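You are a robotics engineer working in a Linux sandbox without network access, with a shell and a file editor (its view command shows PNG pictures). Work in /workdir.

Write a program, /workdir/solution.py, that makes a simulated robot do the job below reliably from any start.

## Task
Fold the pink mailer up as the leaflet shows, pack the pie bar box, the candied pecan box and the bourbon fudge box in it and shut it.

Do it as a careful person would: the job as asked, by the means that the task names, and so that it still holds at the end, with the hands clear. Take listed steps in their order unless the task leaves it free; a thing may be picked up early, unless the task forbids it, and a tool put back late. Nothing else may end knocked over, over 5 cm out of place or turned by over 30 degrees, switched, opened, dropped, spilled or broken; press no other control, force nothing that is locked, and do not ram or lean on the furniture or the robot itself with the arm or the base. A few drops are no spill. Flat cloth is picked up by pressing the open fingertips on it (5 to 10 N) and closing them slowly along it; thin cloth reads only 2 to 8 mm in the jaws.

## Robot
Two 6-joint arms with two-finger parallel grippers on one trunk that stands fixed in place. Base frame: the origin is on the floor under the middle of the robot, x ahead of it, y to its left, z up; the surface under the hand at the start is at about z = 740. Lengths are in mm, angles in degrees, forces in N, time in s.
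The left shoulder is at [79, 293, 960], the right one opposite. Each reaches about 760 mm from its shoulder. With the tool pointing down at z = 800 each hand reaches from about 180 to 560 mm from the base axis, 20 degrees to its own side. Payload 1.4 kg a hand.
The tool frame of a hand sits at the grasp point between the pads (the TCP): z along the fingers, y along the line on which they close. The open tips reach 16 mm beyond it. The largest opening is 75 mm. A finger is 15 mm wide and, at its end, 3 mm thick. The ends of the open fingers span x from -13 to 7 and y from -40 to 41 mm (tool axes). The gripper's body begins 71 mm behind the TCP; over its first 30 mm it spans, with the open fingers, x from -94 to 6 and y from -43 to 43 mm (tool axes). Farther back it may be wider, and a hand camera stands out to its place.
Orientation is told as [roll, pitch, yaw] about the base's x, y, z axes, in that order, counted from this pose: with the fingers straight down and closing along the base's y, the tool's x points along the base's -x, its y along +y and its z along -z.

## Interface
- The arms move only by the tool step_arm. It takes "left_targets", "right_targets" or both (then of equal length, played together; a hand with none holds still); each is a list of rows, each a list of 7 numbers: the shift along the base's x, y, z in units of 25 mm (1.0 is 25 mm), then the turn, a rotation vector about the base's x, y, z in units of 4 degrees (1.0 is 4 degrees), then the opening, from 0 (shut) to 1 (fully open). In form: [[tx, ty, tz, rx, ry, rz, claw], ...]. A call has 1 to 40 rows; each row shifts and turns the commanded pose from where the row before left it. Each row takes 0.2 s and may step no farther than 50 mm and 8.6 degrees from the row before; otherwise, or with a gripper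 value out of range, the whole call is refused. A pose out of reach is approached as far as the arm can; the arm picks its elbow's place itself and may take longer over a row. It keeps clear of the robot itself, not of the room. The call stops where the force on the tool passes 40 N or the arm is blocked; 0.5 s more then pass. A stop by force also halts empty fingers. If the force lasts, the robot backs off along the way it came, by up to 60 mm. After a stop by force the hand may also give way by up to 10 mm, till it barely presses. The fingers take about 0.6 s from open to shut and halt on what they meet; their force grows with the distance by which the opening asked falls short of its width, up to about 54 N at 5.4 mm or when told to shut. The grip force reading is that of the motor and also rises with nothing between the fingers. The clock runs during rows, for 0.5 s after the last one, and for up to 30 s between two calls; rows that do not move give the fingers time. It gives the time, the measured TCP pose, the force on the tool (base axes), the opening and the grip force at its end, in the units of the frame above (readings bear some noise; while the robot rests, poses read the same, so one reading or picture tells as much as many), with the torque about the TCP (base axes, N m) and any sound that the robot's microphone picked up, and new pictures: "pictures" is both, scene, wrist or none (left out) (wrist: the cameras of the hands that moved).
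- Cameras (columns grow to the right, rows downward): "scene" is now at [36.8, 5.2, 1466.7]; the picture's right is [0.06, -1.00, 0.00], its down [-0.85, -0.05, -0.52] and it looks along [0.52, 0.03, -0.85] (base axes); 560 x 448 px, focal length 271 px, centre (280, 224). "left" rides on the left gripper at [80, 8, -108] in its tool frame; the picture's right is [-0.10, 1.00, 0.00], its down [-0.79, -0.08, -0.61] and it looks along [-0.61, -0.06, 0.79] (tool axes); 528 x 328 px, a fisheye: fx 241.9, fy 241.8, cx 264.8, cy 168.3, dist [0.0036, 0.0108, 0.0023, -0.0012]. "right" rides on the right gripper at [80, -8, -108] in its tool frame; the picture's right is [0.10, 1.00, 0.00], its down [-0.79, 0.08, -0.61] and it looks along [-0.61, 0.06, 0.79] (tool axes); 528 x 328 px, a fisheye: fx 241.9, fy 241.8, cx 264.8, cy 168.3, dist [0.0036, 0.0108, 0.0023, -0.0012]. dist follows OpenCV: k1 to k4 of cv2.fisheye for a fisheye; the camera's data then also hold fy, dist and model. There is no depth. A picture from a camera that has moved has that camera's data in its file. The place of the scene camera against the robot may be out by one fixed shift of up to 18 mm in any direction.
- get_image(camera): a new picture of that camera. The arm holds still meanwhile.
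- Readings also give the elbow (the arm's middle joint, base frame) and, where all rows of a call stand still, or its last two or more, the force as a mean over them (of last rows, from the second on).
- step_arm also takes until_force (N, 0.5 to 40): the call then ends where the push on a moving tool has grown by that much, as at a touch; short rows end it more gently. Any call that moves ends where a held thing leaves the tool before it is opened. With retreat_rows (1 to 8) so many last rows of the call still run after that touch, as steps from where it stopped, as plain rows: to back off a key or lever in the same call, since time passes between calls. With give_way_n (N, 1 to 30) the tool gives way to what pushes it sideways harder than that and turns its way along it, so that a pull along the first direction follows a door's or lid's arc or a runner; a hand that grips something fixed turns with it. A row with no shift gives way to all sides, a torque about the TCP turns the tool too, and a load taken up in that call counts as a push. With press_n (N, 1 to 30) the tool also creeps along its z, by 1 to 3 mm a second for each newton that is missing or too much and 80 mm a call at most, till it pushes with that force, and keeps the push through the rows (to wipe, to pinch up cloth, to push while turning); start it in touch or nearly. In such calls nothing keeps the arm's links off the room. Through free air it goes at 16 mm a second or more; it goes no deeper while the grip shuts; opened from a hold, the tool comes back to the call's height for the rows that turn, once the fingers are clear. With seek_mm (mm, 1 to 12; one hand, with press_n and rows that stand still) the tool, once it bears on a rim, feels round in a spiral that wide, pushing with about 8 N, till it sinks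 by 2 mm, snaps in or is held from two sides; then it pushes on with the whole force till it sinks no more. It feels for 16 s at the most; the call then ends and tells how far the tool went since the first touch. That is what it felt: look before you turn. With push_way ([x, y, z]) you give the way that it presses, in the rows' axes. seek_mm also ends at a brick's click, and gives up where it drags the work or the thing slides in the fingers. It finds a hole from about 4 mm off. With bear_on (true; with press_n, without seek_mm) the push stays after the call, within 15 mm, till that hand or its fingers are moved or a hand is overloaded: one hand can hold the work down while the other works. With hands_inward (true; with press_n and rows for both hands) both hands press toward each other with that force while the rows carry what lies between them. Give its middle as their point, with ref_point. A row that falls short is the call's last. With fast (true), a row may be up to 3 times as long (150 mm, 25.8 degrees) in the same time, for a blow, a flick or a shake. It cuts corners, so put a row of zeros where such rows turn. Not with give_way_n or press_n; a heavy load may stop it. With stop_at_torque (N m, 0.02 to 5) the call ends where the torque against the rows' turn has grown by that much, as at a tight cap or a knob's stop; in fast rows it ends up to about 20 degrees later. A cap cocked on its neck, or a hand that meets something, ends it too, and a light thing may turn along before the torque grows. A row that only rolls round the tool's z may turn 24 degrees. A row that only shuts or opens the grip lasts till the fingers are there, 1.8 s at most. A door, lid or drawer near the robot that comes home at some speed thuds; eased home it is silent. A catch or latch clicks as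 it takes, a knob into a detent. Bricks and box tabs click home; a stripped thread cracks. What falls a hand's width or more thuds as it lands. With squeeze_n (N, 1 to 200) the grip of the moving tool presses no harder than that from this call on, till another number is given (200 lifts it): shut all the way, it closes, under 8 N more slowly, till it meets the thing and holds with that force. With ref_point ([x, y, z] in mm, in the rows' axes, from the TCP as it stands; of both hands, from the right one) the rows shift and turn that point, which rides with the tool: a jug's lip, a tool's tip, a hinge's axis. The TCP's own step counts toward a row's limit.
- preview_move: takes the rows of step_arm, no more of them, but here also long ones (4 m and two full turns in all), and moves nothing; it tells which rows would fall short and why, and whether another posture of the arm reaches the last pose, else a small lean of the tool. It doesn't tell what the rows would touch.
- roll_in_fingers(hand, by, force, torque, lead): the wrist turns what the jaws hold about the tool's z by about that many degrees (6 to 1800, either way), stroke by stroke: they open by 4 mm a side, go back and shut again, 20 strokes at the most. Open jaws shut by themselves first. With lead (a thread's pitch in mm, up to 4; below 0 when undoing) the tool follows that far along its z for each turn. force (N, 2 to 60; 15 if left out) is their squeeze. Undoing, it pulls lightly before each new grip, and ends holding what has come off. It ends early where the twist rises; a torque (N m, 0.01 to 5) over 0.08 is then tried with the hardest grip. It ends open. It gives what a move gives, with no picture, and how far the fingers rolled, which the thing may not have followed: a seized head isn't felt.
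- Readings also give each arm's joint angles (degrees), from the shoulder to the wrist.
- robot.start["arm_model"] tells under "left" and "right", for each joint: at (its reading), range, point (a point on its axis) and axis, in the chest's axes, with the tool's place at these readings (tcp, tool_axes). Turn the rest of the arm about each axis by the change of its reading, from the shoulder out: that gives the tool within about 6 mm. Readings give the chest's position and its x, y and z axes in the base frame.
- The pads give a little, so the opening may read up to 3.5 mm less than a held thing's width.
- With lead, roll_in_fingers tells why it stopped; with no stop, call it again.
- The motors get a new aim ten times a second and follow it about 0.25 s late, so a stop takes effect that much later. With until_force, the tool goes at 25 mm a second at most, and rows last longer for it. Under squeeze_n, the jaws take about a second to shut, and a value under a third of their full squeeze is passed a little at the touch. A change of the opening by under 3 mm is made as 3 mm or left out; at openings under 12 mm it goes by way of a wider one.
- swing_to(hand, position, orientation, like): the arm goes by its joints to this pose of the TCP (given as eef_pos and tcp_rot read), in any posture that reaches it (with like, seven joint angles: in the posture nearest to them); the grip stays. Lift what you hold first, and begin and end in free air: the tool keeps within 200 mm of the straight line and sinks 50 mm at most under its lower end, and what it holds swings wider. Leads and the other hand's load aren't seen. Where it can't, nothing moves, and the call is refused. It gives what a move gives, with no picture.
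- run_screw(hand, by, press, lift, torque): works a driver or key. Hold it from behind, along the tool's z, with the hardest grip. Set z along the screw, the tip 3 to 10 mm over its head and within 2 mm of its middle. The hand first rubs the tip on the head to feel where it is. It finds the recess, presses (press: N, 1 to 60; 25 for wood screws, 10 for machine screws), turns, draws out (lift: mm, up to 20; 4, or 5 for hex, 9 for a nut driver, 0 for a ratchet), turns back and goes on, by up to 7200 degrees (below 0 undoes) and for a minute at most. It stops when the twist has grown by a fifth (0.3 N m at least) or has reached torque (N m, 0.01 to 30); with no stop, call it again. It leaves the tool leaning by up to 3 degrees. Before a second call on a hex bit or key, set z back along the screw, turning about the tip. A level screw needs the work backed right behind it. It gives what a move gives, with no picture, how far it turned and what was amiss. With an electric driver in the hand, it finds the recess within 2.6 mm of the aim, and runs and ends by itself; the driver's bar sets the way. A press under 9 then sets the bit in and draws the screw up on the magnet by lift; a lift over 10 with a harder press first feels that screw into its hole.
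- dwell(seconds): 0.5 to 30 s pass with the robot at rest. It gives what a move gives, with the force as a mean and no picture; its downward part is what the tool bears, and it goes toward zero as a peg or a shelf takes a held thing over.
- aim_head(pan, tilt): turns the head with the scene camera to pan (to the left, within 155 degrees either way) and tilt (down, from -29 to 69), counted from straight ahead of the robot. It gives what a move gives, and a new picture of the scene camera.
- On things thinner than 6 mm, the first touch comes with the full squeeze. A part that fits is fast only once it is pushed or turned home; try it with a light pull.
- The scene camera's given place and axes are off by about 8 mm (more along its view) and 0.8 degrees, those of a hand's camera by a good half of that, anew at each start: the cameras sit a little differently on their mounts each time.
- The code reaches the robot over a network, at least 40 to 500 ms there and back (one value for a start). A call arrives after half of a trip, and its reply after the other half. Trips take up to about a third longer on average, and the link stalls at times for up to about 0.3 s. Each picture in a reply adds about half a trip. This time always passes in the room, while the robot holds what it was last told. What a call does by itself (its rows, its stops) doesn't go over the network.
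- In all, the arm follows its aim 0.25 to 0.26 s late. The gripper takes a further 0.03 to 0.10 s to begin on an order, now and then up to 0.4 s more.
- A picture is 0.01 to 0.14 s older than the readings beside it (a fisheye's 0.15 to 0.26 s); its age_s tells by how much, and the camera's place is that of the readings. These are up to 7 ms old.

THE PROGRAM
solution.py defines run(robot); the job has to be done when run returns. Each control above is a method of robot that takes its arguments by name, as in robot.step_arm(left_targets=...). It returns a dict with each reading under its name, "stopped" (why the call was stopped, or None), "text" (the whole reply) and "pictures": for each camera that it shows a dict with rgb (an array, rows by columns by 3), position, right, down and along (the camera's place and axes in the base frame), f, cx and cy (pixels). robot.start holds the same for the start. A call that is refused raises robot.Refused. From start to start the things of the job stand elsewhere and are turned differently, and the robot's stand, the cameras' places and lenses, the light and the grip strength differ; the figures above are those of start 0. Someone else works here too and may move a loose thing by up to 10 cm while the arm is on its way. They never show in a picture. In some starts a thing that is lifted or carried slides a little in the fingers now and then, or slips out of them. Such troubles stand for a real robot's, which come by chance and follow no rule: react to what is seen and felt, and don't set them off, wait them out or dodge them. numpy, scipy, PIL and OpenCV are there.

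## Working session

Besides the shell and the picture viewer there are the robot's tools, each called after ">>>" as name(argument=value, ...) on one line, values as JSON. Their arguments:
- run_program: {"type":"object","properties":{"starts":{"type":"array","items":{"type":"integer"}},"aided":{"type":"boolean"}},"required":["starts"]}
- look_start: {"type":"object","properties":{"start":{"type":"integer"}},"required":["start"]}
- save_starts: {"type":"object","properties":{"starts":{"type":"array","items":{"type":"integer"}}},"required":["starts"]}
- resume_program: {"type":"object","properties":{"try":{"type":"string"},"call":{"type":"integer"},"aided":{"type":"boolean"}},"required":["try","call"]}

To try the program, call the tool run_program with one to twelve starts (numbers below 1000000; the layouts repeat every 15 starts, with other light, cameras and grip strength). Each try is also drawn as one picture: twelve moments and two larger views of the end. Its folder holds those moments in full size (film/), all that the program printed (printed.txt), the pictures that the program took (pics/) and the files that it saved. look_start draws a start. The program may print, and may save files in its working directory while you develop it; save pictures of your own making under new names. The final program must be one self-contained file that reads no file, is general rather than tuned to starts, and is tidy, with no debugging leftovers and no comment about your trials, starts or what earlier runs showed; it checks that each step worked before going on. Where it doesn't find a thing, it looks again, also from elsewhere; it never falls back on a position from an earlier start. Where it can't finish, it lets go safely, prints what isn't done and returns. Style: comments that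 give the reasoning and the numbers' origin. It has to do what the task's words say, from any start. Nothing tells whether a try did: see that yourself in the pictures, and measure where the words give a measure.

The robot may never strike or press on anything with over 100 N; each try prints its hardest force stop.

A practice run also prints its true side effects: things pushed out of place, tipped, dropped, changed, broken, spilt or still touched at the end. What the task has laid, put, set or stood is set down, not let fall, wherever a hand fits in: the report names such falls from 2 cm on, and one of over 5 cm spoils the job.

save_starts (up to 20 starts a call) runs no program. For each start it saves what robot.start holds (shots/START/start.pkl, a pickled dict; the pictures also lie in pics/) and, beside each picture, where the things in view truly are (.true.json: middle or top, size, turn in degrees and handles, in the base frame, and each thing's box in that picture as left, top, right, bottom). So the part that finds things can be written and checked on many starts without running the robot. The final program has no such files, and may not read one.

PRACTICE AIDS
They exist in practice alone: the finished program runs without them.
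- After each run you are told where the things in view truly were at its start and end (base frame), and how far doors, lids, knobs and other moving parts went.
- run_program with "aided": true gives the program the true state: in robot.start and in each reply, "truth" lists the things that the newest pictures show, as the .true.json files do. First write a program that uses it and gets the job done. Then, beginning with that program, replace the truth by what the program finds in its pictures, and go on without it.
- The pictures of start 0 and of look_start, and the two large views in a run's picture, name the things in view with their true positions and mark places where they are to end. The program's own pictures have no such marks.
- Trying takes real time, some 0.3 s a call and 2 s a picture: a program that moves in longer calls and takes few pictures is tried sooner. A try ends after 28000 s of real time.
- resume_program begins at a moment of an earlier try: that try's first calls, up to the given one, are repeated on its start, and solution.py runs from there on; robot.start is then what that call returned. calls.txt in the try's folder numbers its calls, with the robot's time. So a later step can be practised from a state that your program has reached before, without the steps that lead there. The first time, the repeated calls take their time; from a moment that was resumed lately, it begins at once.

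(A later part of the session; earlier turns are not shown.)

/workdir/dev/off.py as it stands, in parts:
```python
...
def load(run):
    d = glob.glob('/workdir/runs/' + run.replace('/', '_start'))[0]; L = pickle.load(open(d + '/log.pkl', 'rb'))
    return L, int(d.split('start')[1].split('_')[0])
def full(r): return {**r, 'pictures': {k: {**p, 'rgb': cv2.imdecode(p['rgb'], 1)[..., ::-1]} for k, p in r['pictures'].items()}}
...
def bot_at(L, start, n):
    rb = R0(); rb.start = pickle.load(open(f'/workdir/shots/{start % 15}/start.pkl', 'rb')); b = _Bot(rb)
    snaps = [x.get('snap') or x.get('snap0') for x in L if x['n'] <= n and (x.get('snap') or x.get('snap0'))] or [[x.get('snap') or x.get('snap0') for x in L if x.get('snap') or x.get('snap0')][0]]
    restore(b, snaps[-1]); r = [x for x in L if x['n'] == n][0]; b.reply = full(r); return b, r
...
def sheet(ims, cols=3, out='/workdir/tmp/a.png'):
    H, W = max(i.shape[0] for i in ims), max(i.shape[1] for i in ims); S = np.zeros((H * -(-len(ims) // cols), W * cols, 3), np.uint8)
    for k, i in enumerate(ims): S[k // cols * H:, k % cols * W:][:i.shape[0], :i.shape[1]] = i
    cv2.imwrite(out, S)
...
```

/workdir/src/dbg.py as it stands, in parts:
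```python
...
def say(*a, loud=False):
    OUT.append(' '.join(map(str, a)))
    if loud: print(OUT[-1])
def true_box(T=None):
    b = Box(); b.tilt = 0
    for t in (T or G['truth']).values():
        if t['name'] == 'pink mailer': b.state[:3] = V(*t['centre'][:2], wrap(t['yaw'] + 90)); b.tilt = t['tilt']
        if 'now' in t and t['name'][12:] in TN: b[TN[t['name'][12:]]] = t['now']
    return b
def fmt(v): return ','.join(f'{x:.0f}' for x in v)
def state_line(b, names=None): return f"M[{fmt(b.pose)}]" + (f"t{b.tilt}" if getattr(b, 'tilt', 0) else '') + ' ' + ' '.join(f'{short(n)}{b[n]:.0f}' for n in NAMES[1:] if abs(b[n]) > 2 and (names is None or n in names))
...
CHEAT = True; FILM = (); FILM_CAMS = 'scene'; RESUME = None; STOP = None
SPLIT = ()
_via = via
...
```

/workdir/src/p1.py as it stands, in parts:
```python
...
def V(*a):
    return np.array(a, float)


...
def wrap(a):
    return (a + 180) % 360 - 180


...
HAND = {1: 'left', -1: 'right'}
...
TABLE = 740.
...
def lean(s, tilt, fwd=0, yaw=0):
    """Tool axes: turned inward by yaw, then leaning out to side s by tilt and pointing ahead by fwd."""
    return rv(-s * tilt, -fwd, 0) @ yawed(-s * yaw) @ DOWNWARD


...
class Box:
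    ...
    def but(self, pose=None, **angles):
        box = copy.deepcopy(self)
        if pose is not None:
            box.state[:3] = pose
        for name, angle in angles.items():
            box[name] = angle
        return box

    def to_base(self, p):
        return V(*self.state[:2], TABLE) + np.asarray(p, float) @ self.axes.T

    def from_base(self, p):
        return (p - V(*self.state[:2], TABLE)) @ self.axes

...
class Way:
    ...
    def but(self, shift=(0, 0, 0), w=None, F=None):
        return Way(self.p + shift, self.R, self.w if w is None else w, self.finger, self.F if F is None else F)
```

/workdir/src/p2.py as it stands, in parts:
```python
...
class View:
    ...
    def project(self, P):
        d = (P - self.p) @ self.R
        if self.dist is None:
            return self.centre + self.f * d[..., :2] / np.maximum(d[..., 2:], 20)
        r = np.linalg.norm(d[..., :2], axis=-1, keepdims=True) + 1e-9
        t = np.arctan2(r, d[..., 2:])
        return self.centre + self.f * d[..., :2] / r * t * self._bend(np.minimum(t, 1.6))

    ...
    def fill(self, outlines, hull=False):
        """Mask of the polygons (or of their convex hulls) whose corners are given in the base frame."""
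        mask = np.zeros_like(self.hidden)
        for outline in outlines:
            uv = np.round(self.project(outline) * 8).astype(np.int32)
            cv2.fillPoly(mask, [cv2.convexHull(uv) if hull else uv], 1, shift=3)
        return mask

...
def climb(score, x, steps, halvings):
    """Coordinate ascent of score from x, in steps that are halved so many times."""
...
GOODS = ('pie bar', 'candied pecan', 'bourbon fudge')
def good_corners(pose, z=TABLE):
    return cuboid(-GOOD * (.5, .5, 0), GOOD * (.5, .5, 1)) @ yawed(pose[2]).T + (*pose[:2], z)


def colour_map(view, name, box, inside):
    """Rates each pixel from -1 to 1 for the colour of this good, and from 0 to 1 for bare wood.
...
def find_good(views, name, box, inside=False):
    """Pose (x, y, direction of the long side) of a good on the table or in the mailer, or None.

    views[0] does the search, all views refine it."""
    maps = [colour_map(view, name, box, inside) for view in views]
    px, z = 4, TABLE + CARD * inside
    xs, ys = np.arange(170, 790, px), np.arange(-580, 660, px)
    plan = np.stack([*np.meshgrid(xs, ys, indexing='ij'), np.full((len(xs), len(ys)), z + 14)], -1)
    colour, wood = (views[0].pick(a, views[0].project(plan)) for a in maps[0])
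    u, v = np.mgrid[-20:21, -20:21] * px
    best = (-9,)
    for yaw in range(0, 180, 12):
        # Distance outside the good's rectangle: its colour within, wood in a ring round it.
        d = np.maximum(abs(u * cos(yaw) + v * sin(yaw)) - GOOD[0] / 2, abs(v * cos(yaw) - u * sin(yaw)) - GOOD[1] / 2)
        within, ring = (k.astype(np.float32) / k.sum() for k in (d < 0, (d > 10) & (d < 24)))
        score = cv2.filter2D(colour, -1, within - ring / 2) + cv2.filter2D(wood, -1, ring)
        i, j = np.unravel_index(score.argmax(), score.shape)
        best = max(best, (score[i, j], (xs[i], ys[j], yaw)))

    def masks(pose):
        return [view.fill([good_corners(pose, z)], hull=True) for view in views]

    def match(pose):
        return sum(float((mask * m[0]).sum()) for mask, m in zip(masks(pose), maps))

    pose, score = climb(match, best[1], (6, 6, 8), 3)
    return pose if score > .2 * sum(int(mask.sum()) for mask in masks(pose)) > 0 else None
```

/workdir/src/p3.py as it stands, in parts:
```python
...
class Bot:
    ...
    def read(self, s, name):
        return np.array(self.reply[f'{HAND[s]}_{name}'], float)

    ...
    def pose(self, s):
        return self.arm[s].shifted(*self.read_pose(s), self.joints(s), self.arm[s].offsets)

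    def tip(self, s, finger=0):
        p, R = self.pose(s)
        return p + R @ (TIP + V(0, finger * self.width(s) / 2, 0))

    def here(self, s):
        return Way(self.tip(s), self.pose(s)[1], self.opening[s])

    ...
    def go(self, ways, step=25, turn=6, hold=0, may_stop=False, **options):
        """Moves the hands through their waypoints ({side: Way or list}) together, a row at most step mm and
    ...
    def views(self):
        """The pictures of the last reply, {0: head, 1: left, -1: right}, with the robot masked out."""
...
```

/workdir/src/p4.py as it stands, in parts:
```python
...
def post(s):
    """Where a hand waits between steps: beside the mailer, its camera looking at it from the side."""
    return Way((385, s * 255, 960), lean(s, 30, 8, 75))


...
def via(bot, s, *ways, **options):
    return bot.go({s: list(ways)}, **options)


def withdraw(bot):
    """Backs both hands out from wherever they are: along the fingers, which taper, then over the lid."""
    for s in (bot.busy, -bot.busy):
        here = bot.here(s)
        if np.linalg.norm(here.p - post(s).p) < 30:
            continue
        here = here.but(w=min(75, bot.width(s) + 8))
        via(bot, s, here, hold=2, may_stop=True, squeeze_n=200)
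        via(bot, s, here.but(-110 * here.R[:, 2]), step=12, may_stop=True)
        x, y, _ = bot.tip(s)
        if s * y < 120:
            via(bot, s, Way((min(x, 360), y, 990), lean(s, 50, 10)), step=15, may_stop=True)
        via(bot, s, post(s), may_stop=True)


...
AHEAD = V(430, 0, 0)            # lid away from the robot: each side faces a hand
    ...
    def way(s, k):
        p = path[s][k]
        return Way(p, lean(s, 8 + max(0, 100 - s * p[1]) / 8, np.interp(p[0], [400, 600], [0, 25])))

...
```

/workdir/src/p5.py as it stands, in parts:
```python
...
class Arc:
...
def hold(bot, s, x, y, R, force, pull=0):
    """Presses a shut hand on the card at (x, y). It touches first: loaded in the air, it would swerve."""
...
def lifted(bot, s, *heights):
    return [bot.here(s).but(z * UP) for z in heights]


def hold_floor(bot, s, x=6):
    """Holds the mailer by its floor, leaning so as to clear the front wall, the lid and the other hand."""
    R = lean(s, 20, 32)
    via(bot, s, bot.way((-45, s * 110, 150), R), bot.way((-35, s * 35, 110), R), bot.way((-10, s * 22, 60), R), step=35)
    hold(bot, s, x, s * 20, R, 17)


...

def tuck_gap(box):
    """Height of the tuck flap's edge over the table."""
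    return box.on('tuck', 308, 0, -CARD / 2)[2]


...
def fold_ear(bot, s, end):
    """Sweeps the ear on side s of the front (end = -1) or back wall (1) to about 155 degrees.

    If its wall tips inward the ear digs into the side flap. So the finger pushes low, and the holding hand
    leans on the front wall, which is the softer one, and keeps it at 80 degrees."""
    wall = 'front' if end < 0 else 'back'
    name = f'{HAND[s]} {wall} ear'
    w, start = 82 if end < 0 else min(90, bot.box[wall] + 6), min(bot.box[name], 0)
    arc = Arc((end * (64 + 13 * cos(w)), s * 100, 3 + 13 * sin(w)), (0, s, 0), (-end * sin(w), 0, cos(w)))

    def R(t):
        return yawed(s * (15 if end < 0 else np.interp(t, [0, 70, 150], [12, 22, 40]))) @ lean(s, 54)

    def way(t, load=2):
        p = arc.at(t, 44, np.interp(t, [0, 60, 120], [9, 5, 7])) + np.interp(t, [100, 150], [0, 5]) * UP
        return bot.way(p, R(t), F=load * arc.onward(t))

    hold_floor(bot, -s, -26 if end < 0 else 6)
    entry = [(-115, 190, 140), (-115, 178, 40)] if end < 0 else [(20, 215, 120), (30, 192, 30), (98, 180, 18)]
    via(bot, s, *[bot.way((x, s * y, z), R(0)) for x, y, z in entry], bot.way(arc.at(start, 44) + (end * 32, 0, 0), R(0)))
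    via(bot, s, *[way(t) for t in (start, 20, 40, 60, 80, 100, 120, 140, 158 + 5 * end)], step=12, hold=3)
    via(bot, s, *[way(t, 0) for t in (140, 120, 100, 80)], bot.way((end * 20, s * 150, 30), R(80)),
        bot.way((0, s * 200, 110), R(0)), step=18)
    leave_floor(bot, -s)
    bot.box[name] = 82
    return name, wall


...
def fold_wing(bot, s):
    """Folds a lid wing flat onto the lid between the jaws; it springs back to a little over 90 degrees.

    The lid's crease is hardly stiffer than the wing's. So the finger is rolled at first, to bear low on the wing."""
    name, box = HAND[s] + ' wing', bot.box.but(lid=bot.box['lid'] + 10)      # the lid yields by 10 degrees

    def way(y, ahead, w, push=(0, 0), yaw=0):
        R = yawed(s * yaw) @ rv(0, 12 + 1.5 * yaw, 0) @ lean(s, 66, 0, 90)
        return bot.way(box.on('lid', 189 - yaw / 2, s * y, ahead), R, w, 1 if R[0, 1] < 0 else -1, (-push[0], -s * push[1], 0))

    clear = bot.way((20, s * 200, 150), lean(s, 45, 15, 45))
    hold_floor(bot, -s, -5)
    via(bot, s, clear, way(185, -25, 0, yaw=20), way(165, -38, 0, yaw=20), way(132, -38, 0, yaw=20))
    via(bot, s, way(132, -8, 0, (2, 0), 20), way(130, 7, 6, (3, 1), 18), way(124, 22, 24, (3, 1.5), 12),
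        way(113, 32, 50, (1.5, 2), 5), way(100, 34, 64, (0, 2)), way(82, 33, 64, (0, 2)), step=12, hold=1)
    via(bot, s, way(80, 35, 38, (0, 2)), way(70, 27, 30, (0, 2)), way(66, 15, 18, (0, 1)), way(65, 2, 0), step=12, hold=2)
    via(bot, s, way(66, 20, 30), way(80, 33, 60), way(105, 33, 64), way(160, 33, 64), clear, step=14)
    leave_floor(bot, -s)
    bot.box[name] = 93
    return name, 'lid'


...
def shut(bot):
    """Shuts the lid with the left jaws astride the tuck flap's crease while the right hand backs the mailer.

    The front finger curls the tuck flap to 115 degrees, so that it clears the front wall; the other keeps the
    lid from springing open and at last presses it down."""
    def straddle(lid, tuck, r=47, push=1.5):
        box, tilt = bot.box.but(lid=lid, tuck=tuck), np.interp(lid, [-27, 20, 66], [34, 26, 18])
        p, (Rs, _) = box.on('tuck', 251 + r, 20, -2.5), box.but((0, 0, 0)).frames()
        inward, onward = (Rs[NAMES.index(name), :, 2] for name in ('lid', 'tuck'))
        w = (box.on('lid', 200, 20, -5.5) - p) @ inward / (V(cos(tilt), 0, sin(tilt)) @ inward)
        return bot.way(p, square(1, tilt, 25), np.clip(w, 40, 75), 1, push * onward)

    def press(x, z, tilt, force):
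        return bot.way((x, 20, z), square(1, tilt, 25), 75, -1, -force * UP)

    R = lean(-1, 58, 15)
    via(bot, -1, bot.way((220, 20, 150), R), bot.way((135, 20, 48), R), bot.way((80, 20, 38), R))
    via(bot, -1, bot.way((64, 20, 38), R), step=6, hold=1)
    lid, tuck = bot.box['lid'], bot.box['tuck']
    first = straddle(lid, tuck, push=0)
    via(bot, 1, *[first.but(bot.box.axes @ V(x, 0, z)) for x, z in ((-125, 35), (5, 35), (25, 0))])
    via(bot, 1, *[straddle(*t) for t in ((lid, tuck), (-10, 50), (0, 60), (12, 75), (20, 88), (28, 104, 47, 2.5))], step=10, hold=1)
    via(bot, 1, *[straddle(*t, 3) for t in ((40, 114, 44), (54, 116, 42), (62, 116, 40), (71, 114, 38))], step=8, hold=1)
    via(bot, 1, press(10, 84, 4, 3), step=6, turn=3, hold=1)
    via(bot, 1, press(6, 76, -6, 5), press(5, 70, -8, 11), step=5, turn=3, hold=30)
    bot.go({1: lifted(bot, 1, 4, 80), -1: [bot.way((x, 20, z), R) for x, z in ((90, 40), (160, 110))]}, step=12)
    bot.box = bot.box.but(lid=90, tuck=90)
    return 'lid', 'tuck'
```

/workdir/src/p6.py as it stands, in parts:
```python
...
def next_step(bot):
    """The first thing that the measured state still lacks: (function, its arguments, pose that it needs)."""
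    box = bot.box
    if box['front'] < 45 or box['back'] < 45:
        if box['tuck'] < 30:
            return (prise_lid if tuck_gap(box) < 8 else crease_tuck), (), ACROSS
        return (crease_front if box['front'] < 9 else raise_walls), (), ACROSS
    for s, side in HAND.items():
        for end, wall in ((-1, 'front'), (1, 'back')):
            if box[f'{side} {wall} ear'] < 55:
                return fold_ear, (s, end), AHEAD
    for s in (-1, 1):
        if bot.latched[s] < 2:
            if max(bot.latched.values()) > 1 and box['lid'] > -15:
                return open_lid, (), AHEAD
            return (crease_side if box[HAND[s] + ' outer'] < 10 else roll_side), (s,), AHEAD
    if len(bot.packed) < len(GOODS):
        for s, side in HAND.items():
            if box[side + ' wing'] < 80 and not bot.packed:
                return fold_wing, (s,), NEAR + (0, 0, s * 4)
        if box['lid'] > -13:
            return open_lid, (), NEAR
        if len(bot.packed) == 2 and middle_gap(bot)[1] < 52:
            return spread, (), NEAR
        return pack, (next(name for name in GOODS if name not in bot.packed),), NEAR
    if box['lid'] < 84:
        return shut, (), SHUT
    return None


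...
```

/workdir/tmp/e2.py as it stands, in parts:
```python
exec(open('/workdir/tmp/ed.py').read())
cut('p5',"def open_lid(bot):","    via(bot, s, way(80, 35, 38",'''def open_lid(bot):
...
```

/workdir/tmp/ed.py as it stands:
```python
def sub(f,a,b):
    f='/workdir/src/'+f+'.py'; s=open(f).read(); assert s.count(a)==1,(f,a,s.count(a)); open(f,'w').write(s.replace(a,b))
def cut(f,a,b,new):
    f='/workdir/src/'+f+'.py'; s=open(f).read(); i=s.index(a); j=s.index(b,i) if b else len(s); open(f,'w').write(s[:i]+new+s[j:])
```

```bash
cd /workdir && cat > tmp/e3.py <<'E'
exec(open('/workdir/tmp/ed.py').read())
sub('p6',"""            if max(bot.latched.values()) > 1 and box['lid'] > -15:
                return open_lid, (), AHEAD
""","")
sub('p5','''    The lid's crease is hardly stiffer than the wing's. So the finger is rolled at first, to bear low on the wing."""
    name, box = HAND[s] + ' wing', bot.box.but(lid=bot.box['lid'] + 10)      # the lid yields by 10 degrees
''','''    The lid's crease is softer than the wing's, and the lid gives way until its tuck flap leans on the holding hand.
    To ease that, the finger is rolled at first so that it bears low on the wing."""
    name, box = HAND[s] + ' wing', bot.box.but(lid=7)
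    behind = -28 + min(0, bot.box['lid'] - 7)
''')
sub('p5',"way(185, -25, 0, yaw=20), way(165, -38, 0, yaw=20), way(132, -38, 0, yaw=20))","way(185, -25, 0, yaw=20), way(165, behind, 0, yaw=20), way(132, behind, 0, yaw=20))")
sub('p2',"""    pose, score = climb(match, best[1], (6, 6, 8), 3)
    return pose if score > .2 * sum(int(mask.sum()) for mask in masks(pose)) > 0 else None""","""    pose, score = climb(match, best[1], (6, 6, 8), 3)
    shown = sum(np.count_nonzero(mask * m[0]) for mask, m in zip(masks(pose), maps))
    return pose if score > .2 * shown and shown > .4 * masks(pose)[0].sum() else None""")
sub('p4',"""        if np.linalg.norm(here.p - post(s).p) < 30:
            continue
""","""        if min(np.linalg.norm(here.p - place(s).p) for place in (post, aside)) < 30:
            continue
""")
E
python3 tmp/e3.py && ./mk "FILM=('shut',); FILM_CAMS='both'; SPLIT=('shut',)" 078/4 372
```

```text
(no output)
```

>>> resume_program(try="078_start4", call=372, aided=true)

```text
start 4: the program ran to its end; ended at 1131 s after 27 calls; force stops 0; side effects: none; picture: runs/079_start4/film.png
truly, at the start (base frame, mm): pink mailer middle [428.0, -13.0, 741.0], turned -130.0 degrees; pie bar box middle [386.0, 239.0, 750.0], turned -38.0 degrees; pink mailer inside top [431.0, -16.0, 743.0], turned -130.0 degrees; candied pecan box middle [382.0, 495.0, 750.0], turned 92.0 degrees; bourbon fudge box middle [528.0, -297.0, 750.0], turned 78.0 degrees; pink mailer front wall middle [355.0, 48.0, 741.0], turned to 0.0 degrees (shut 90.0, open 0.0); pink mailer left front ear middle [437.0, 146.0, 741.0], turned to -0.0 degrees (shut 90.0, open 0.0); pink mailer right front ear middle [273.0, -52.0, 741.0], turned to -0.0 degrees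 (shut 90.0, open 0.0); pink mailer left outer wall middle [514.0, 91.0, 741.0], turned to 0.0 degrees (shut 90.0, open 0.0); pink mailer left wall top middle [536.0, 118.0, 741.0], turned to 0.0 degrees (shut 90.0, open 0.0); pink mailer left inner wall middle [558.0, 144.0, 741.0], turned to 0.0 degrees (shut 90.0, open 0.0); pink mailer right lid wing middle [502.0, -224.0, 741.0], turned to 0.0 degrees (shut 90.0, open 0.0); pink mailer right outer wall middle [342.0, -117.0, 741.0], turned to 0.0 degrees (shut 90.0, open 0.0); pink mailer right back ear middle [419.0, -172.0, 741.0], turned to 0.0 degrees (shut 90.0, open 0.0); pink mailer right inner wall middle [298.0, -171.0, 741.0], turned to 0.0 degrees (shut 90.0, open 0.0); pink mailer right wall top middle [320.0, -144.0, 741.0], turned to 0.0 degrees (shut 90.0, open 0.0)
truly, at the end (base frame, mm): pink mailer middle [392.0, 17.0, 741.0], turned -90.0 degrees; pie bar box middle [397.0, 89.0, 753.0], turned -90.0 degrees; pink mailer inside top [396.0, 17.0, 743.0], turned -90.0 degrees; candied pecan box middle [399.0, -54.0, 753.0], turned 90.0 degrees; bourbon fudge box middle [397.0, 43.0, 753.0], turned 90.0 degrees; pink mailer left lid wing middle [460.0, 110.0, 872.0], turned to 87.0 degrees (shut 90.0, open 0.0); pink mailer right lid wing middle [459.0, -75.0, 872.0], turned to 90.4 degrees (shut 90.0, open 0.0); pink mailer left wall top middle [392.0, 117.0, 805.0], turned to 83.8 degrees (shut 90.0, open 0.0); pink mailer right wall top middle [391.0, -83.0, 805.0], turned to 77.0 degrees (shut 90.0, open 0.0); pink mailer left outer wall middle [392.0, 120.0, 773.0], turned to 89.6 degrees (shut 90.0, open 0.0); pink mailer left inner wall middle [392.0, 114.0, 774.0], turned to 96.4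 degrees (shut 90.0, open 0.0); pink mailer right outer wall middle [391.0, -87.0, 773.0], turned to 89.7 degrees (shut 90.0, open 0.0); pink mailer right inner wall middle [391.0, -79.0, 775.0], turned to 102.2 degrees (shut 90.0, open 0.0); pink mailer tuck flap middle [496.0, 17.0, 945.0], turned to 43.0 degrees (shut 90.0, open 0.0); pink mailer lid middle [481.0, 17.0, 862.0], turned to -22.9 degrees (shut 90.0, open 0.0); pink mailer front wall middle [328.0, 17.0, 773.0], turned to 90.5 degrees (shut 90.0, open 0.0)
truly, parts that move: pink mailer front wall turns from 90 (shut) to 0 (open) degrees: 0 at the start, 0 to 90.9 on the way, 90.5 at the end; pink mailer left front ear turns from 90 (shut) to 0 (open) degrees: -0 at the start, -0 to -0 on the way, -0 at the end; pink mailer right front ear turns from 90 (shut) to 0 (open) degrees: -0 at the start, -0 to 89.6 on the way, 89.6 at the end; pink mailer left outer wall turns from 90 (shut) to 0 (open) degrees: 0 at the start, 0 to 89.6 on the way, 89.6 at the end; pink mailer left wall top turns from 90 (shut) to 0 (open) degrees: 0 at the start, 0 to 83.9 on the way, 83.8 at the end; pink mailer left inner wall turns from 90 (shut) to 0 (open) degrees: 0 at the start, 0 to 98.4 on the way, 96.4 at the end; pink mailer right lid wing turns from 90 (shut) to 0 (open) degrees: 0 at the start, 0 to 172 on the way, 90.4 at the end; pink mailer right outer wall turns from 90 (shut) to 0 (open) degrees: 0 at the start, 0 to 89.7 on the way, 89.7 at the end
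Not finished: ('spread',) did not work
```

```bash
cd /workdir && ./trs 079/4 372 412 '^==|packed' 'fr|ba|tu|[LR]([fb]e|ou|to|in)' 140 | head -4; python3 - <<'E'
exec(open('/workdir/dev/off.py').read())
L,st=load('079/4'); n=[r['n'] for r in L if r['tag'].startswith('survey') and len(r['pictures'])==3][0]
b,r=bot_at(L,st,n); ims=[]
for s,v in b.views().items():
    rgb=b.reply['pictures'][HAND.get(s,'scene')]['rgb']; im=np.ascontiguousarray(rgb[...,::-1])
    m=colour_map(v,'candied pecan',b.box,True)[0]; mm=cv2.cvtColor(((m+1)*127).astype(np.uint8),cv2.COLOR_GRAY2BGR)
    c=v.project(b.box.to_base((0,0,40))).astype(int); sl=(slice(max(0,c[1]-55),c[1]+55),slice(c[0]-70,c[0]+70))
    ims+=[cv2.resize(np.vstack([im[sl],mm[sl]]),None,fx=2.5,fy=2.5,interpolation=cv2.INTER_CUBIC)]
sheet(ims)
E
```

```text
== 374  M[395,1,-1] li-26 Lwi87 Rwi91 | m0.85 e[-0,2,0] Lwi+11 Lto+8 Lin+6 Rto+14
374   packed pie T[6,57,13,-4]t0 can T[6,-50,13,4]t0[6,-54,3] bou T[3,4,13,-1]t0[4,4,2]
== 378 spread M[393,21,-3] li-25 Lwi87 Rwi91 | m0.91 e[-1,1,1]
378   packed pie T[4,72,13,0]t0 can T[8,-71,13,0]t0[8,-69,1] bou T[5,26,13,0]t0[8,28,-1]
```

View /workdir/tmp/a.png

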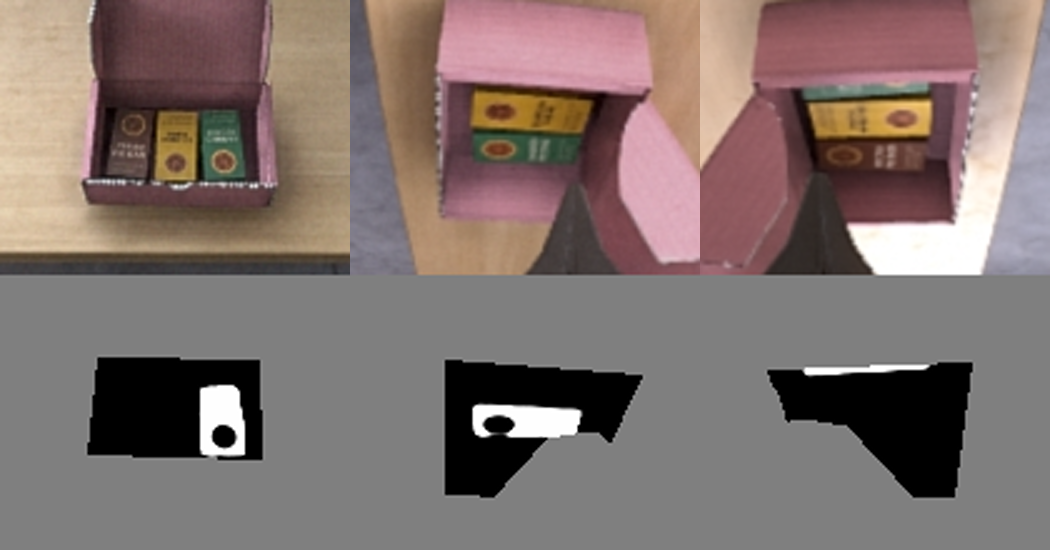

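```bash
cd /workdir && cat > dev/ing.py <<'E'
# in-box goods detection on all surveys of runs given
exec(open('/workdir/dev/off.py').read())
import inspect
for run in sys.argv[1:]:
    L,st=load(run)
    for r in L:
        if not r['tag'].startswith('survey') or len(r['pictures'])!=3: continue
        nxt=[x['n'] for x in L if x['n']>=r['n'] and x.get('snap')]
        if not nxt: continue
        b,_=bot_at(L,st,nxt[0]); b.reply=full(r); tb=true_box(r['T'])
        if tb['left outer']<80 or abs(b.box.pose[2])>30 or not b.brought: continue
        views=list(b.views().values()); o=f"{run} {r['n']}"
        for n in GOODS:
            t=r['T'][n+' box']; c=tb.from_base(V(*t['centre'])); ins=abs(c[0])<70 and abs(c[1])<100
            p=find_good(views,n,b.box,inside=True); o+=f" | {n[:3]} "+(f"T[{fmt([*c[:2],wrap(2*(t['yaw']+90-tb.pose[2]))/2])}]" if ins else 'out')
            o+=' None' if p is None else f" [{fmt([*b.box.from_base(V(*p[:2],TABLE))[:2],wrap(2*(p[2]-b.box.pose[2]))/2])}]"
            o+=' %.2f %.2f'%G.get('q',(0,0))
        print(o)
E
cp src/p2.py tmp/p2.bak; sed -i 's/^    return pose if score > .2 \* shown and/    G["q"]=(score\/max(shown,1),shown\/masks(pose)[0].sum()); G["p"]=pose\n&/' src/p2.py; python3 dev/ing.py 078/4 079/4; cp tmp/p2.bak src/p2.py
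```

```text
078/4 348 | pie T[3,34,0] [5,37,-3] 0.59 3.32 | can out None 0.00 0.00 | bou out None 0.00 0.00
078/4 358 | pie T[3,34,0] [3,41,0] 0.57 3.12 | can T[4,-30,0] [1,-32,1] 0.50 3.58 | bou out None 0.00 0.00
078/4 362 | pie T[5,55,-3] [7,57,-2] 0.68 2.27 | can T[6,-50,4] [5,-52,1] 0.47 2.74 | bou out None 0.00 0.00
078/4 372 | pie T[5,57,-4] None 0.18 2.29 | can T[6,-50,4] [5,-53,3] 0.32 2.60 | bou T[2,3,-1] [3,5,4] 0.77 4.32
078/4 384 | pie T[5,57,-4] None 0.15 2.30 | can T[6,-50,4] [5,-55,2] 0.32 2.68 | bou T[2,3,-1] [3,3,2] 0.75 4.44
078/4 396 | pie T[5,57,-4] None 0.13 2.39 | can T[6,-50,4] [6,-54,6] 0.28 2.75 | bou T[2,3,-1] [3,3,-0] 0.78 4.31
078/4 410 | pie T[5,57,-4] None 0.17 2.36 | can T[6,-50,4] [8,-54,4] 0.32 2.79 | bou T[2,3,-1] [5,4,2] 0.79 4.23
079/4 373 | pie T[6,57,-4] None 0.18 2.35 | can T[6,-50,4] [6,-54,3] 0.32 2.58 | bou T[3,4,-1] [4,4,2] 0.79 4.29
079/4 378 | pie T[4,72,0] None 0.15 1.75 | can T[8,-71,0] [8,-69,1] 0.45 2.56 | bou T[5,26,0] [8,28,-1] 0.81 3.73
079/4 384 | pie T[5,72,0] None 0.04 2.18 | can T[7,-71,-1] [7,-70,-0] 0.44 2.25 | bou T[5,26,0] [6,28,5] 0.79 3.77
079/4 389 | pie T[6,72,0] None 0.16 1.82 | can T[8,-72,0] [7,-67,2] 0.42 2.66 | bou T[6,26,0] [5,27,2] 0.77 3.79
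079/4 395 | pie T[5,72,0] None 0.07 2.18 | can T[8,-71,0] [7,-68,3] 0.40 2.33 | bou T[5,26,0] [6,28,-1] 0.79 3.89
079/4 399 | pie T[5,72,0] None 0.09 1.89 | can T[7,-71,0] [7,-71,1] 0.44 2.56 | bou T[5,26,0] [6,25,-3] 0.75 3.80
```

```bash
cd /workdir && python3 - <<'E'
exec(open('/workdir/tmp/ed.py').read())
sub('p2',"""    def masks(pose):
        return [view.fill([good_corners(pose, z)], hull=True) for view in views]
""","""    def masks(pose):
        corners = good_corners(pose, z)         # in the mailer, neighbours hide all but the top
        return [view.fill([corners[1::2] if inside else corners], hull=True) for view in views]
""")
E
cp src/p2.py tmp/p2.bak; sed -i 's/^    return pose if score > .2 \* shown and/    G["q"]=(score\/max(shown,1),shown\/masks(pose)[0].sum()); G["p"]=pose\n&/' src/p2.py; python3 dev/ing.py 078/4 079/4 076/4| awk 'NR%2==0 || NR<5'; cp tmp/p2.bak src/p2.py
```

```text
078/4 348 | pie T[3,34,0] [5,31,5] 0.55 3.21 | can out None 0.00 0.00 | bou out None 0.00 0.00
078/4 358 | pie T[3,34,0] [5,30,1] 0.62 3.13 | can T[4,-30,0] [2,-29,1] 0.50 3.39 | bou out None 0.00 0.00
078/4 362 | pie T[5,55,-3] [4,57,2] 0.65 1.72 | can T[6,-50,4] [6,-52,2] 0.33 2.39 | bou out None 0.00 0.00
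078/4 372 | pie T[5,57,-4] [8,54,-0] 0.53 2.03 | can T[6,-50,4] [5,-51,2] 0.43 2.28 | bou T[2,3,-1] [3,4,5] 0.84 3.80
078/4 396 | pie T[5,57,-4] [8,55,-0] 0.47 1.88 | can T[6,-50,4] [7,-52,2] 0.45 2.42 | bou T[2,3,-1] [3,2,9] 0.83 3.85
079/4 373 | pie T[6,57,-4] [11,54,2] 0.52 2.04 | can T[6,-50,4] [6,-52,2] 0.45 2.38 | bou T[3,4,-1] [5,3,4] 0.86 3.94
079/4 384 | pie T[5,72,0] [7,69,-0] 0.48 1.75 | can T[7,-71,-1] [8,-67,-4] 0.30 1.77 | bou T[5,26,0] [5,25,-0] 0.73 3.32
079/4 395 | pie T[5,72,0] [8,70,2] 0.48 1.72 | can T[8,-71,0] [7,-63,-5] 0.27 1.83 | bou T[5,26,0] [5,24,2] 0.72 3.44
076/4 313 | pie out None 0.00 0.00 | can out None 0.00 0.00 | bou out None 0.00 0.00
076/4 334 | pie out None 0.00 0.00 | can out None 0.00 0.00 | bou out None 0.00 0.00
076/4 362 | pie out None 0.00 0.00 | can out None 0.00 0.00 | bou out None 0.00 0.00
076/4 379 | pie out None 0.00 0.00 | can T[2,38,6] [0,37,5] 0.24 2.77 | bou out None 0.00 0.00
076/4 389 | pie out None 0.00 0.00 | can T[-1,32,6] [-1,29,6] 0.35 3.15 | bou out None 0.00 0.00
076/4 403 | pie out None 0.00 0.00 | can T[2,34,6] [2,32,7] 0.28 3.00 | bou out None 0.00 0.00
```

```bash
cd /workdir && python3 - <<'E'
exec(open('/workdir/tmp/ed.py').read())
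sub('p2',"score > .2 * shown and","score > (.1 if inside else .2) * shown and")
E
./mk "FILM=('shut',); FILM_CAMS='both'; SPLIT=('shut',)" 078/4 372
```

```text
(no output)
```

>>> resume_program(try="078_start4", call=372, aided=true)

```text
start 4: the program ran to its end; ended at 1443 s after 113 calls; force stops 3, the hardest at 62 N; side effects: none; picture: runs/080_start4/film.png
truly, at the start (base frame, mm): pink mailer middle [428.0, -13.0, 741.0], turned -130.0 degrees; pie bar box middle [386.0, 239.0, 750.0], turned -38.0 degrees; pink mailer inside top [431.0, -16.0, 743.0], turned -130.0 degrees; candied pecan box middle [382.0, 495.0, 750.0], turned 92.0 degrees; bourbon fudge box middle [528.0, -297.0, 750.0], turned 78.0 degrees; pink mailer front wall middle [355.0, 48.0, 741.0], turned to 0.0 degrees (shut 90.0, open 0.0); pink mailer left front ear middle [437.0, 146.0, 741.0], turned to -0.0 degrees (shut 90.0, open 0.0); pink mailer right front ear middle [273.0, -52.0, 741.0], turned to -0.0 degrees (shut 90.0, open 0.0); pink mailer left outer wall middle [514.0, 91.0, 741.0], turned to 0.0 degrees (shut 90.0, open 0.0); pink mailer left wall top middle [536.0, 118.0, 741.0], turned to 0.0 degrees (shut 90.0, open 0.0); pink mailer left inner wall middle [558.0, 144.0, 741.0], turned to 0.0 degrees (shut 90.0, open 0.0); pink mailer right lid wing middle [502.0, -224.0, 741.0], turned to 0.0 degrees (shut 90.0, open 0.0); pink mailer right outer wall middle [342.0, -117.0, 741.0], turned to 0.0 degrees (shut 90.0, open 0.0); pink mailer right back ear middle [419.0, -172.0, 741.0], turned to 0.0 degrees (shut 90.0, open 0.0); pink mailer right inner wall middle [298.0, -171.0, 741.0], turned to 0.0 degrees (shut 90.0, open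 0.0); pink mailer right wall top middle [320.0, -144.0, 741.0], turned to 0.0 degrees (shut 90.0, open 0.0)
truly, at the end (base frame, mm): pink mailer middle [380.0, 75.0, 741.0], turned -170.0 degrees; pie bar box middle [401.0, 87.0, 753.0], turned -170.0 degrees; pink mailer inside top [380.0, 71.0, 743.0], turned -170.0 degrees; candied pecan box middle [309.0, 66.0, 753.0], turned 9.0 degrees; bourbon fudge box middle [355.0, 74.0, 753.0], turned 8.0 degrees; pink mailer tuck flap middle [403.0, -66.0, 914.0], turned to 72.1 degrees (shut 90.0, open 0.0); pink mailer front wall middle [369.0, 138.0, 773.0], turned to 90.7 degrees (shut 90.0, open 0.0); pink mailer left wall top middle [479.0, 92.0, 805.0], turned to 83.7 degrees (shut 90.0, open 0.0); pink mailer lid middle [398.0, -32.0, 847.0], turned to -48.4 degrees (shut 90.0, open 0.0); pink mailer right lid wing middle [305.0, -33.0, 865.0], turned to 90.2 degrees (shut 90.0, open 0.0); pink mailer left inner wall middle [475.0, 91.0, 774.0], turned to 95.6 degrees (shut 90.0, open 0.0); pink mailer left outer wall middle [482.0, 93.0, 773.0], turned to 89.6 degrees (shut 90.0, open 0.0); pink mailer right wall top middle [281.0, 59.0, 805.0], turned to 75.1 degrees (shut 90.0, open 0.0); pink mailer left lid wing middle [489.0, -2.0, 865.0], turned to 83.0 degrees (shut 90.0, open 0.0); pink mailer right inner wall middle [285.0, 59.0, 775.0], turned to 104.0 degrees (shut 90.0, open 0.0); pink mailer right outer wall middle [278.0, 58.0, 773.0], turned to 89.8 degrees (shut 90.0, open 0.0)
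truly, parts that move: pink mailer front wall turns from 90 (shut) to 0 (open) degrees: 0 at the start, 0 to 91.2 on the way, 90.7 at the end; pink mailer left front ear turns from 90 (shut) to 0 (open) degrees: -0 at the start, -0 to 89.6 on the way, 89.6 at the end; pink mailer right front ear turns from 90 (shut) to 0 (open) degrees: -0 at the start, -0 to -0 on the way, -0 at the end; pink mailer left outer wall turns from 90 (shut) to 0 (open) degrees: 0 at the start, 0 to 89.6 on the way, 89.6 at the end; pink mailer left wall top turns from 90 (shut) to 0 (open) degrees: 0 at the start, 0 to 83.7 on the way, 83.7 at the end; pink mailer left inner wall turns from 90 (shut) to 0 (open) degrees: 0 at the start, 0 to 96.9 on the way, 95.6 at the end; pink mailer right lid wing turns from 90 (shut) to 0 (open) degrees: 0 at the start, 0 to 90.9 on the way, 90.2 at the end; pink mailer right outer wall turns from 90 (shut) to 0 (open) degrees: 0 at the start, 0 to 89.8 on the way, 89.8 at the end
  ! 408 seize:1058 stopped in row 5 (left hand): the force on the tool passed its limit at 62 N (the readings are from 
  FAILED 408 carry[] FAILED stopped in row 5 (left hand): the force on the tool passed its limit a
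  ! 415 seize:1058 stopped in row 5 (left hand): the force on the tool passed its limit at 52 N (the readings are from 
  FAILED 415 carry[] FAILED stopped in row 5 (left hand): the force on the tool passed its limit a
  ! 422 seize:1058 stopped in row 5 (left hand): the force on the tool passed its limit at 56 N (the readings are from 
  FAILED 422 carry[] FAILED stopped in row 5 (left hand): the force on the tool passed its limit a
  ! 424 withdraw:838 left hand out of reach, approached as far as the arm can: row 10 (row 10: joint 4 at its end (1 is a
  FAILED 436 carry[] FAILED the front wall is not between the jaws
  FAILED 441 carry[] FAILED the front wall is out of reach
  ! 451 shut:1475 left hand out of reach, approached as far as the arm can: row 22 (row 22: the arm would meet the oth
  FAILED 451 shut FAILED out of reach
Not finished: ('move for', 'shut') did not work
```

```bash
cd /workdir && ./trs 080/4 372 410 '.' 'fr|ba|[LR]([fb]e|ou|to|in)' 150 | grep -v survey; ./m.py 080/4 385-401s c=5 crop=190,130,390,300 f=0.6
```

```text
== 374  M[395,1,-1] li-26 tu43 Lwi87 Rwi91 | m0.85 e[0,2,0] Lwi+11 Lto+8 Lin+6 Rto+14
374   packed pie T[6,57,13,-4]t0[7,54,2] can T[6,-50,13,4]t0[5,-51,2] bou T[3,4,13,-1]t0[4,5,2]
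375 seize:1057 l[-60,27,118]F[-3,4,0]w40
376 seize:1058 l[-64,44,42]F[-1,-1,1]w40
377 seize:1059 l[-64,45,41]F[-0,1,1]w3
378 carry:1086 l[3,107,40]F[0,-2,3]w3
379 let_go:1066 l[-64,27,116]F[1,0,-1]w40
== 380 carry[] M[397,31,-57] li-26 tu43 Lwi87 Rwi91 | m0.95 e[1,1,1]
380   packed pie T[4,58,13,-4]t0[7,54,2] can T[6,-49,13,4]t0[5,-51,2] bou T[3,4,13,0]t0[4,5,2]
381 seize:1057 l[-56,45,118]F[-4,-3,-0]w40
382 seize:1058 l[-61,45,41]F[1,1,2]w40
383 seize:1059 l[-62,45,39]F[1,0,1]w3
384 carry:1086 l[-40,74,41]F[-3,-3,-0]w3
385 let_go:1066 l[-56,44,120]F[0,0,-3]w40
== 386 carry[] M[399,40,-85] li-25 tu43 Lwi87 Rwi91 | m0.91 e[2,1,1]
386   packed pie T[4,58,13,-4]t0[7,54,2] can T[6,-50,13,4]t0[5,-51,2] bou T[2,4,13,0]t0[4,5,2]
387 shut:1471 r[80,20,39]F[0,-1,2]w0
388 shut:1472 r[67,21,38]F[2,-1,2]w0 M[399,43,-84] li-25 Lwi87 Rwi91
389 shut:1475 l[158,19,243]F[-0,0,1]w70
390 shut:1476 l[132,18,235]F[4,3,2]w70 M[399,43,-84] li-21 tu52 Lwi87 Rwi91
391 shut:1476 l[87,19,234]F[-2,-2,-2]w55 M[399,43,-84] li-12 tu55 Lwi87 Rwi91
392 shut:1476 l[57,18,226]F[1,0,-0]w52 M[399,43,-84] li-3 tu62 Lwi87 Rwi91
393 shut:1476 l[23,18,202]F[2,2,2]w52 M[399,43,-84] li10 tu80 Rwi91
394 shut:1476 l[8,17,181]F[1,1,3]w52 M[399,43,-84] li20 tu93 Rwi91
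395 shut:1476 l[1,16,159]F[-1,-2,4]w52 M[399,43,-84] li27 tu108 Rwi91
396 shut:1477 l[-4,18,136]F[-3,-4,2]w49 M[399,42,-84] li30 tu121 Lwi87 Rwi91
397 shut:1477 l[-1,21,120]F[-1,-1,7]w52 M[399,42,-84] li31 tu123 Lwi87 Rwi91
398 shut:1477 l[1,23,109]F[-1,-1,6]w56 M[399,42,-84] li32 tu120 Lwi87 Rwi91
399 shut:1477 l[6,26,97]F[-2,-1,7]w65 M[399,42,-84] li29 tu86 Rwi91
400 shut:1478 l[5,27,93]F[1,-2,13]w75 M[399,43,-84] li26 tu96 Rwi91
401 shut:1479 l[6,25,92]F[-2,-2,25]w75 M[399,42,-84] li19 tu99 Rwi91
402 shut:1479 l[7,24,90]F[-5,-4,37]w75 M[399,42,-84] li19 tu99 Rwi91
403 shut:1480 l[7,21,168]F[-0,-1,-2]w75 r[159,20,108]F[-1,1,-3]w0
== 405 shut M[389,269,-152]t13 li-7 tu79 Lwi87 Rwi91 | m0.39 e[16,7,-1]
405   packed pie T[11,57,43,-3]t13[7,54,2] can T[6,-50,33,2]t13[5,-51,2] bou T[8,2,38,0]t13[4,5,2]
406 seize:1057 l[-44,37,123]F[0,0,2]w38 r[239,464,221]F[0,-0,0]w0 STOP 5 : held
407 seize:1057 l[-51,39,121]F[-1,1,4]w39 r[240,467,220]F[-1,-0,1]w0
408 seize:1058 l[-53,40,101]F[2,-1,7]w40 r[240,467,220]F[0,-0,0]w0 STOP 5 : F passed its limit at 62 N (the readings are from after the stop); the
409 withdraw:837 l[-54,40,103]F[1,-1,1]w48
410 withdraw:838 l[-49,41,206]F[2,-3,-4]w48
```

View /workdir/tmp/a.png

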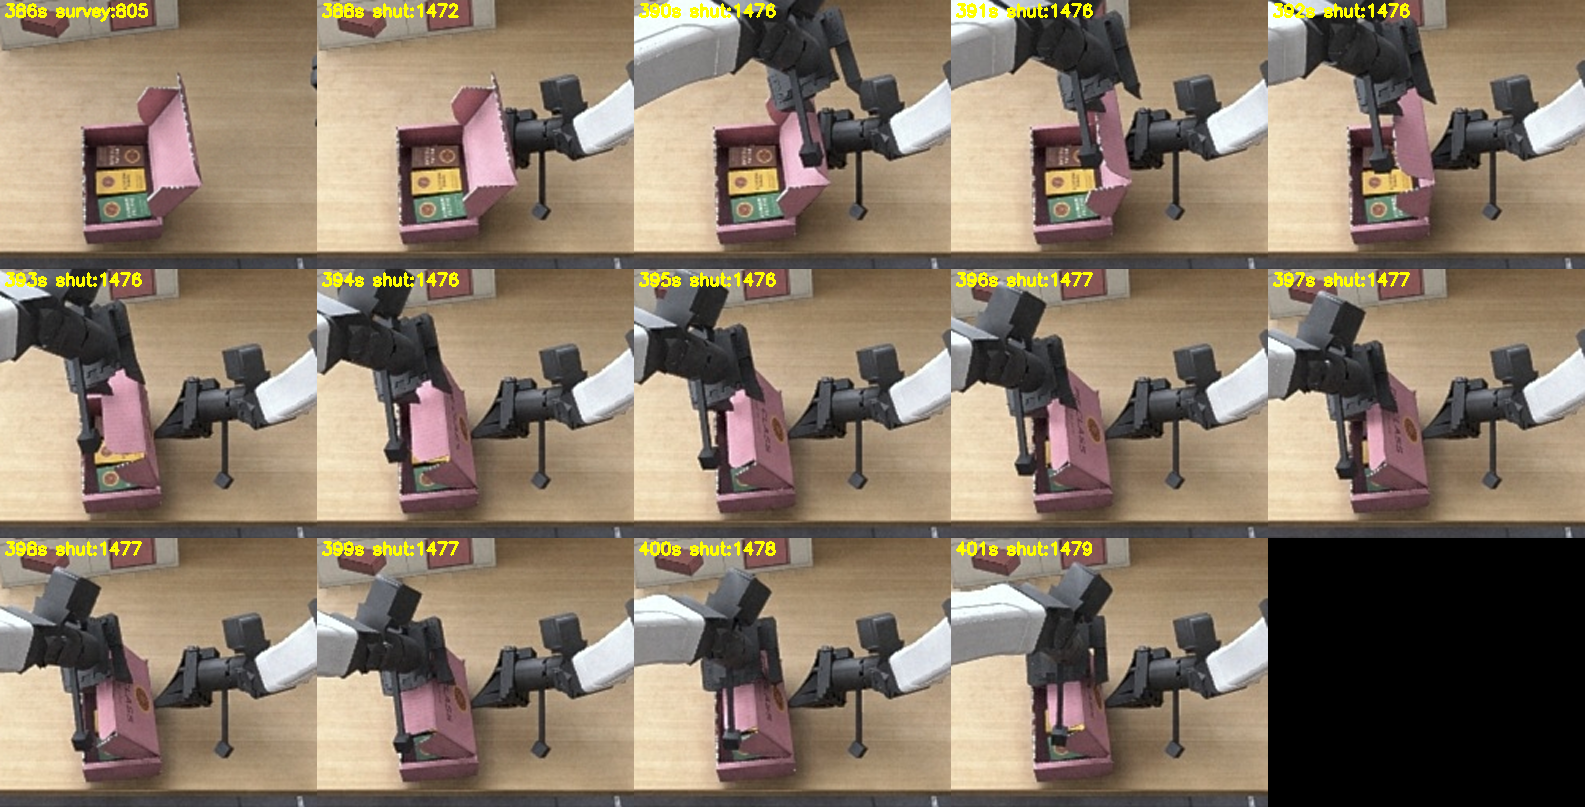

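```bash
cd /workdir && cat > tmp/e4.py <<'E'
exec(open('/workdir/tmp/ed.py').read())
cut('p5',"def hold_floor(bot, s, x=6):","def tuck_gap(box):",'''def hold_floor(bot, s, x=6, tilt=20):
    """Holds the mailer by its floor, leaning so as to clear the front wall, the lid and the other hand."""
    R = lean(s, tilt, 32)
    via(bot, s, bot.way((-45, s * 110, 150), R), bot.way((-35, s * (tilt + 15), 110), R), bot.way((-10, s * tilt, 60), R), step=35)
    hold(bot, s, x, s * tilt, R, 17)


def leave_floor(bot, s, tilt=20):
    R = lean(s, tilt, 32)
    via(bot, s, *lifted(bot, s, 3), bot.way((-10, s * tilt, 60), R), bot.way((-38, s * (tilt + 15), 120), R),
        bot.way((-45, s * 150, 160), R))


''')
sub('p5',"    hold_floor(bot, -s, -5)\n","    hold_floor(bot, -s, -5, 8)\n")
sub('p5',"way(65, 2, 0), step=12, hold=2)","way(65, 2, 0), step=12, hold=16)")
sub('p5',"""    leave_floor(bot, -s)
    bot.box[name] = 93""","""    leave_floor(bot, -s, 8)
    bot.box[name] = 95""")
cut('p5',"    lid, tuck = bot.box['lid'], bot.box['tuck']\n    first",None,'''    lid, tuck = bot.box['lid'], bot.box['tuck']
    first = straddle(lid, tuck, push=0)
    via(bot, 1, *[first.but(bot.box.axes @ V(x, 0, z)) for x, z in ((-125, 35), (5, 35), (25, 0))])
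    curling = [straddle(lid, tuck)] + [straddle(a, max(t, tuck)) for a, t in ((-10, 50), (0, 60), (12, 75), (20, 88)) if a > lid]
    via(bot, 1, *curling, straddle(28, 104, 47, 2.5), step=10, hold=1)
    via(bot, 1, straddle(40, 114, 44, 3), straddle(54, 116, 42, 3), step=8, hold=2, pictures='both')
    seen = bot.box.but(lid=45, tuck=116)
    scan_creases(list(bot.views().values()), seen, ['lid'])
    followed = seen['lid'] > 40         # a wing that lands on its side wall stops the lid at about 30 degrees
    if followed:
        via(bot, 1, straddle(62, 116, 40, 3), straddle(71, 114, 38, 3), step=8, hold=1)
        via(bot, 1, press(10, 84, 4, 3), step=6, turn=3, hold=1)
        via(bot, 1, press(6, 76, -6, 5), press(5, 70, -8, 11), step=5, turn=3, hold=30)
    else:
        via(bot, 1, straddle(28, 104), straddle(12, 80), straddle(0, 65).but(w=75), step=12)
    top = max(TABLE + 235 - bot.tip(1)[2], 30)
    bot.go({1: lifted(bot, 1, 4, top), -1: [bot.way((x, 20, z), R) for x, z in ((90, 40), (160, 110))]}, step=12)
    bot.box = bot.box.but(lid=90, tuck=90) if followed else bot.box.but(lid=0, tuck=65)
    return 'lid', 'tuck'
''')
sub('dbg',"SPLIT = ()","""_scan = scan_creases
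def scan_creases(views, box, names):
    _scan(views, box, names)
    if sys._getframe(1).f_code.co_name != 'survey': say(G['n'], 'scan', state_line(box, names))
SPLIT = ()""")
E
python3 tmp/e4.py && ./mk "" && python3 dev/dry2.py 4 q | tail -8 | cut -c1-200;  ./mk "FILM=('shut','fold_wing','roll_side','drag')"
```

```text
  File "<string>", line 1480, in shut
  File "<string>", line 1665, in scan_creases
  File "<string>", line 476, in scan_creases
  File "<string>", line 347, in overlap
  File "<string>", line 347, in <genexpr>
AttributeError: 'int' object has no attribute 'fill'

time 754 calls 278
```

```bash
cd /workdir && sed -n 57,100p dev/dry2.py | cut -c1-220
```

```text
BLIND = ('carry', 'crease_side', 'crease_front', 'raise_walls', 'drag', 'shut'); FULL = ('survey', 'hold_floor', 'leave_floor', 'hold', 'pack', 'spread', 'locate_goods', 'push_upright')
QUICK = 'q' in sys.argv; BOT = []; STATES = []
def dry(start):
    st = pickle.load(open(f'shots/{start}/start.pkl', 'rb')); T = {t['name']: t for t in json.load(open(f'shots/{start}/pics/000_scene.true.json'))['things']}
    goods = {n: V(*T[n + ' box']['centre'][:2], T[n + ' box']['yaw'] + 90) for n in ns['GOODS']}
    def calibrate(bot):
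        BOT[:] = [bot]; bot.box = ns['true_box'](T); bot.go({s: ns['aside'](s) for s in HAND})
        mid = np.clip(bot.box.to_base((50, 0, 0))[1], -60, 60)
        for k, (x, y, z, *a) in enumerate(ns['CALIBRATION_POSES']): bot.go({s: ns['Way']((x, mid + (0, 50, -50)[k % 3] + s * y, 740 + z), ns['lean'](s, *a), 30) for s in HAND})
    def survey(bot, *c):
        bot.go({s: ns['post'](s) for s in HAND}, step=40, turn=8); STATES.append(bot.box.but())
        st = ns['G'].get('step', '')
        if st.startswith('pack') and PK: bot.packed[st[6:-2]] = V(3, PK.pop(), 0); goods.pop(st[6:-2])
        if st == 'spread': bot.packed = {k: V(3, 54 * np.sign(p[1]), 0) for k, p in bot.packed.items()}
        if 'v' in sys.argv: print(ns['G'].get('step'), ns['fmt'](bot.box.pose))
        if 'g' in sys.argv and len(STATES) > 3: raise SystemExit
    def locate(bot, names):
        bot.go({s: ns['aside'](s) for s in HAND}, step=40, turn=8); bot.goods.update({n: goods[n] for n in names})
    PK = []; lower0 = ns['lower']
    def lower(bot, s, way):
        y = bot.box.from_base(way.p)[1]
        if abs(y) < 60: PK.append(y)
        return lower0(bot, s, way)
    ns['lower'] = lower
    park0 = ns['park']; gw = ns['grip_way']; last = []
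    def grip_way(s, pose, *a, **k): last[:] = [pose]; return gw(s, pose, *a, **k)
    def park(bot, name):
        ok = ns['choose_grip'](bot, goods[name], (27, 15, 36, 4, -6)); park0(bot, name); u = ns['unit'](goods[name][:2] - (60, 300 * np.sign(goods[name][1])))
        new = last[0] if ok else goods[name] - (*(90 * u), 0); print('   park', name[:3], ns['fmt'](goods[name]), ok and ok[2], '->', ns['fmt'](new)); goods[name] = new
    ns.update(calibrate=calibrate, survey=survey, locate_goods=locate, find_good=lambda v, n, b: goods[n], park=park, grip_way=grip_way)
    ns['_Bot'].views = lambda s: {0: 0, 1: 0, -1: 0}
    order = ns['_Bot'].order; ns['_Bot'].order = lambda b, s, w: order(b, s, w.but(F=(0, 0, 0)))
    f = Fake(st); ns['run'](f); print('time', round(f.t), 'calls', f.n)
    pickle.dump([b.state for b in STATES], open('tmp/states.pkl', 'wb'))
if __name__ == '__main__': dry(sys.argv[1])
```

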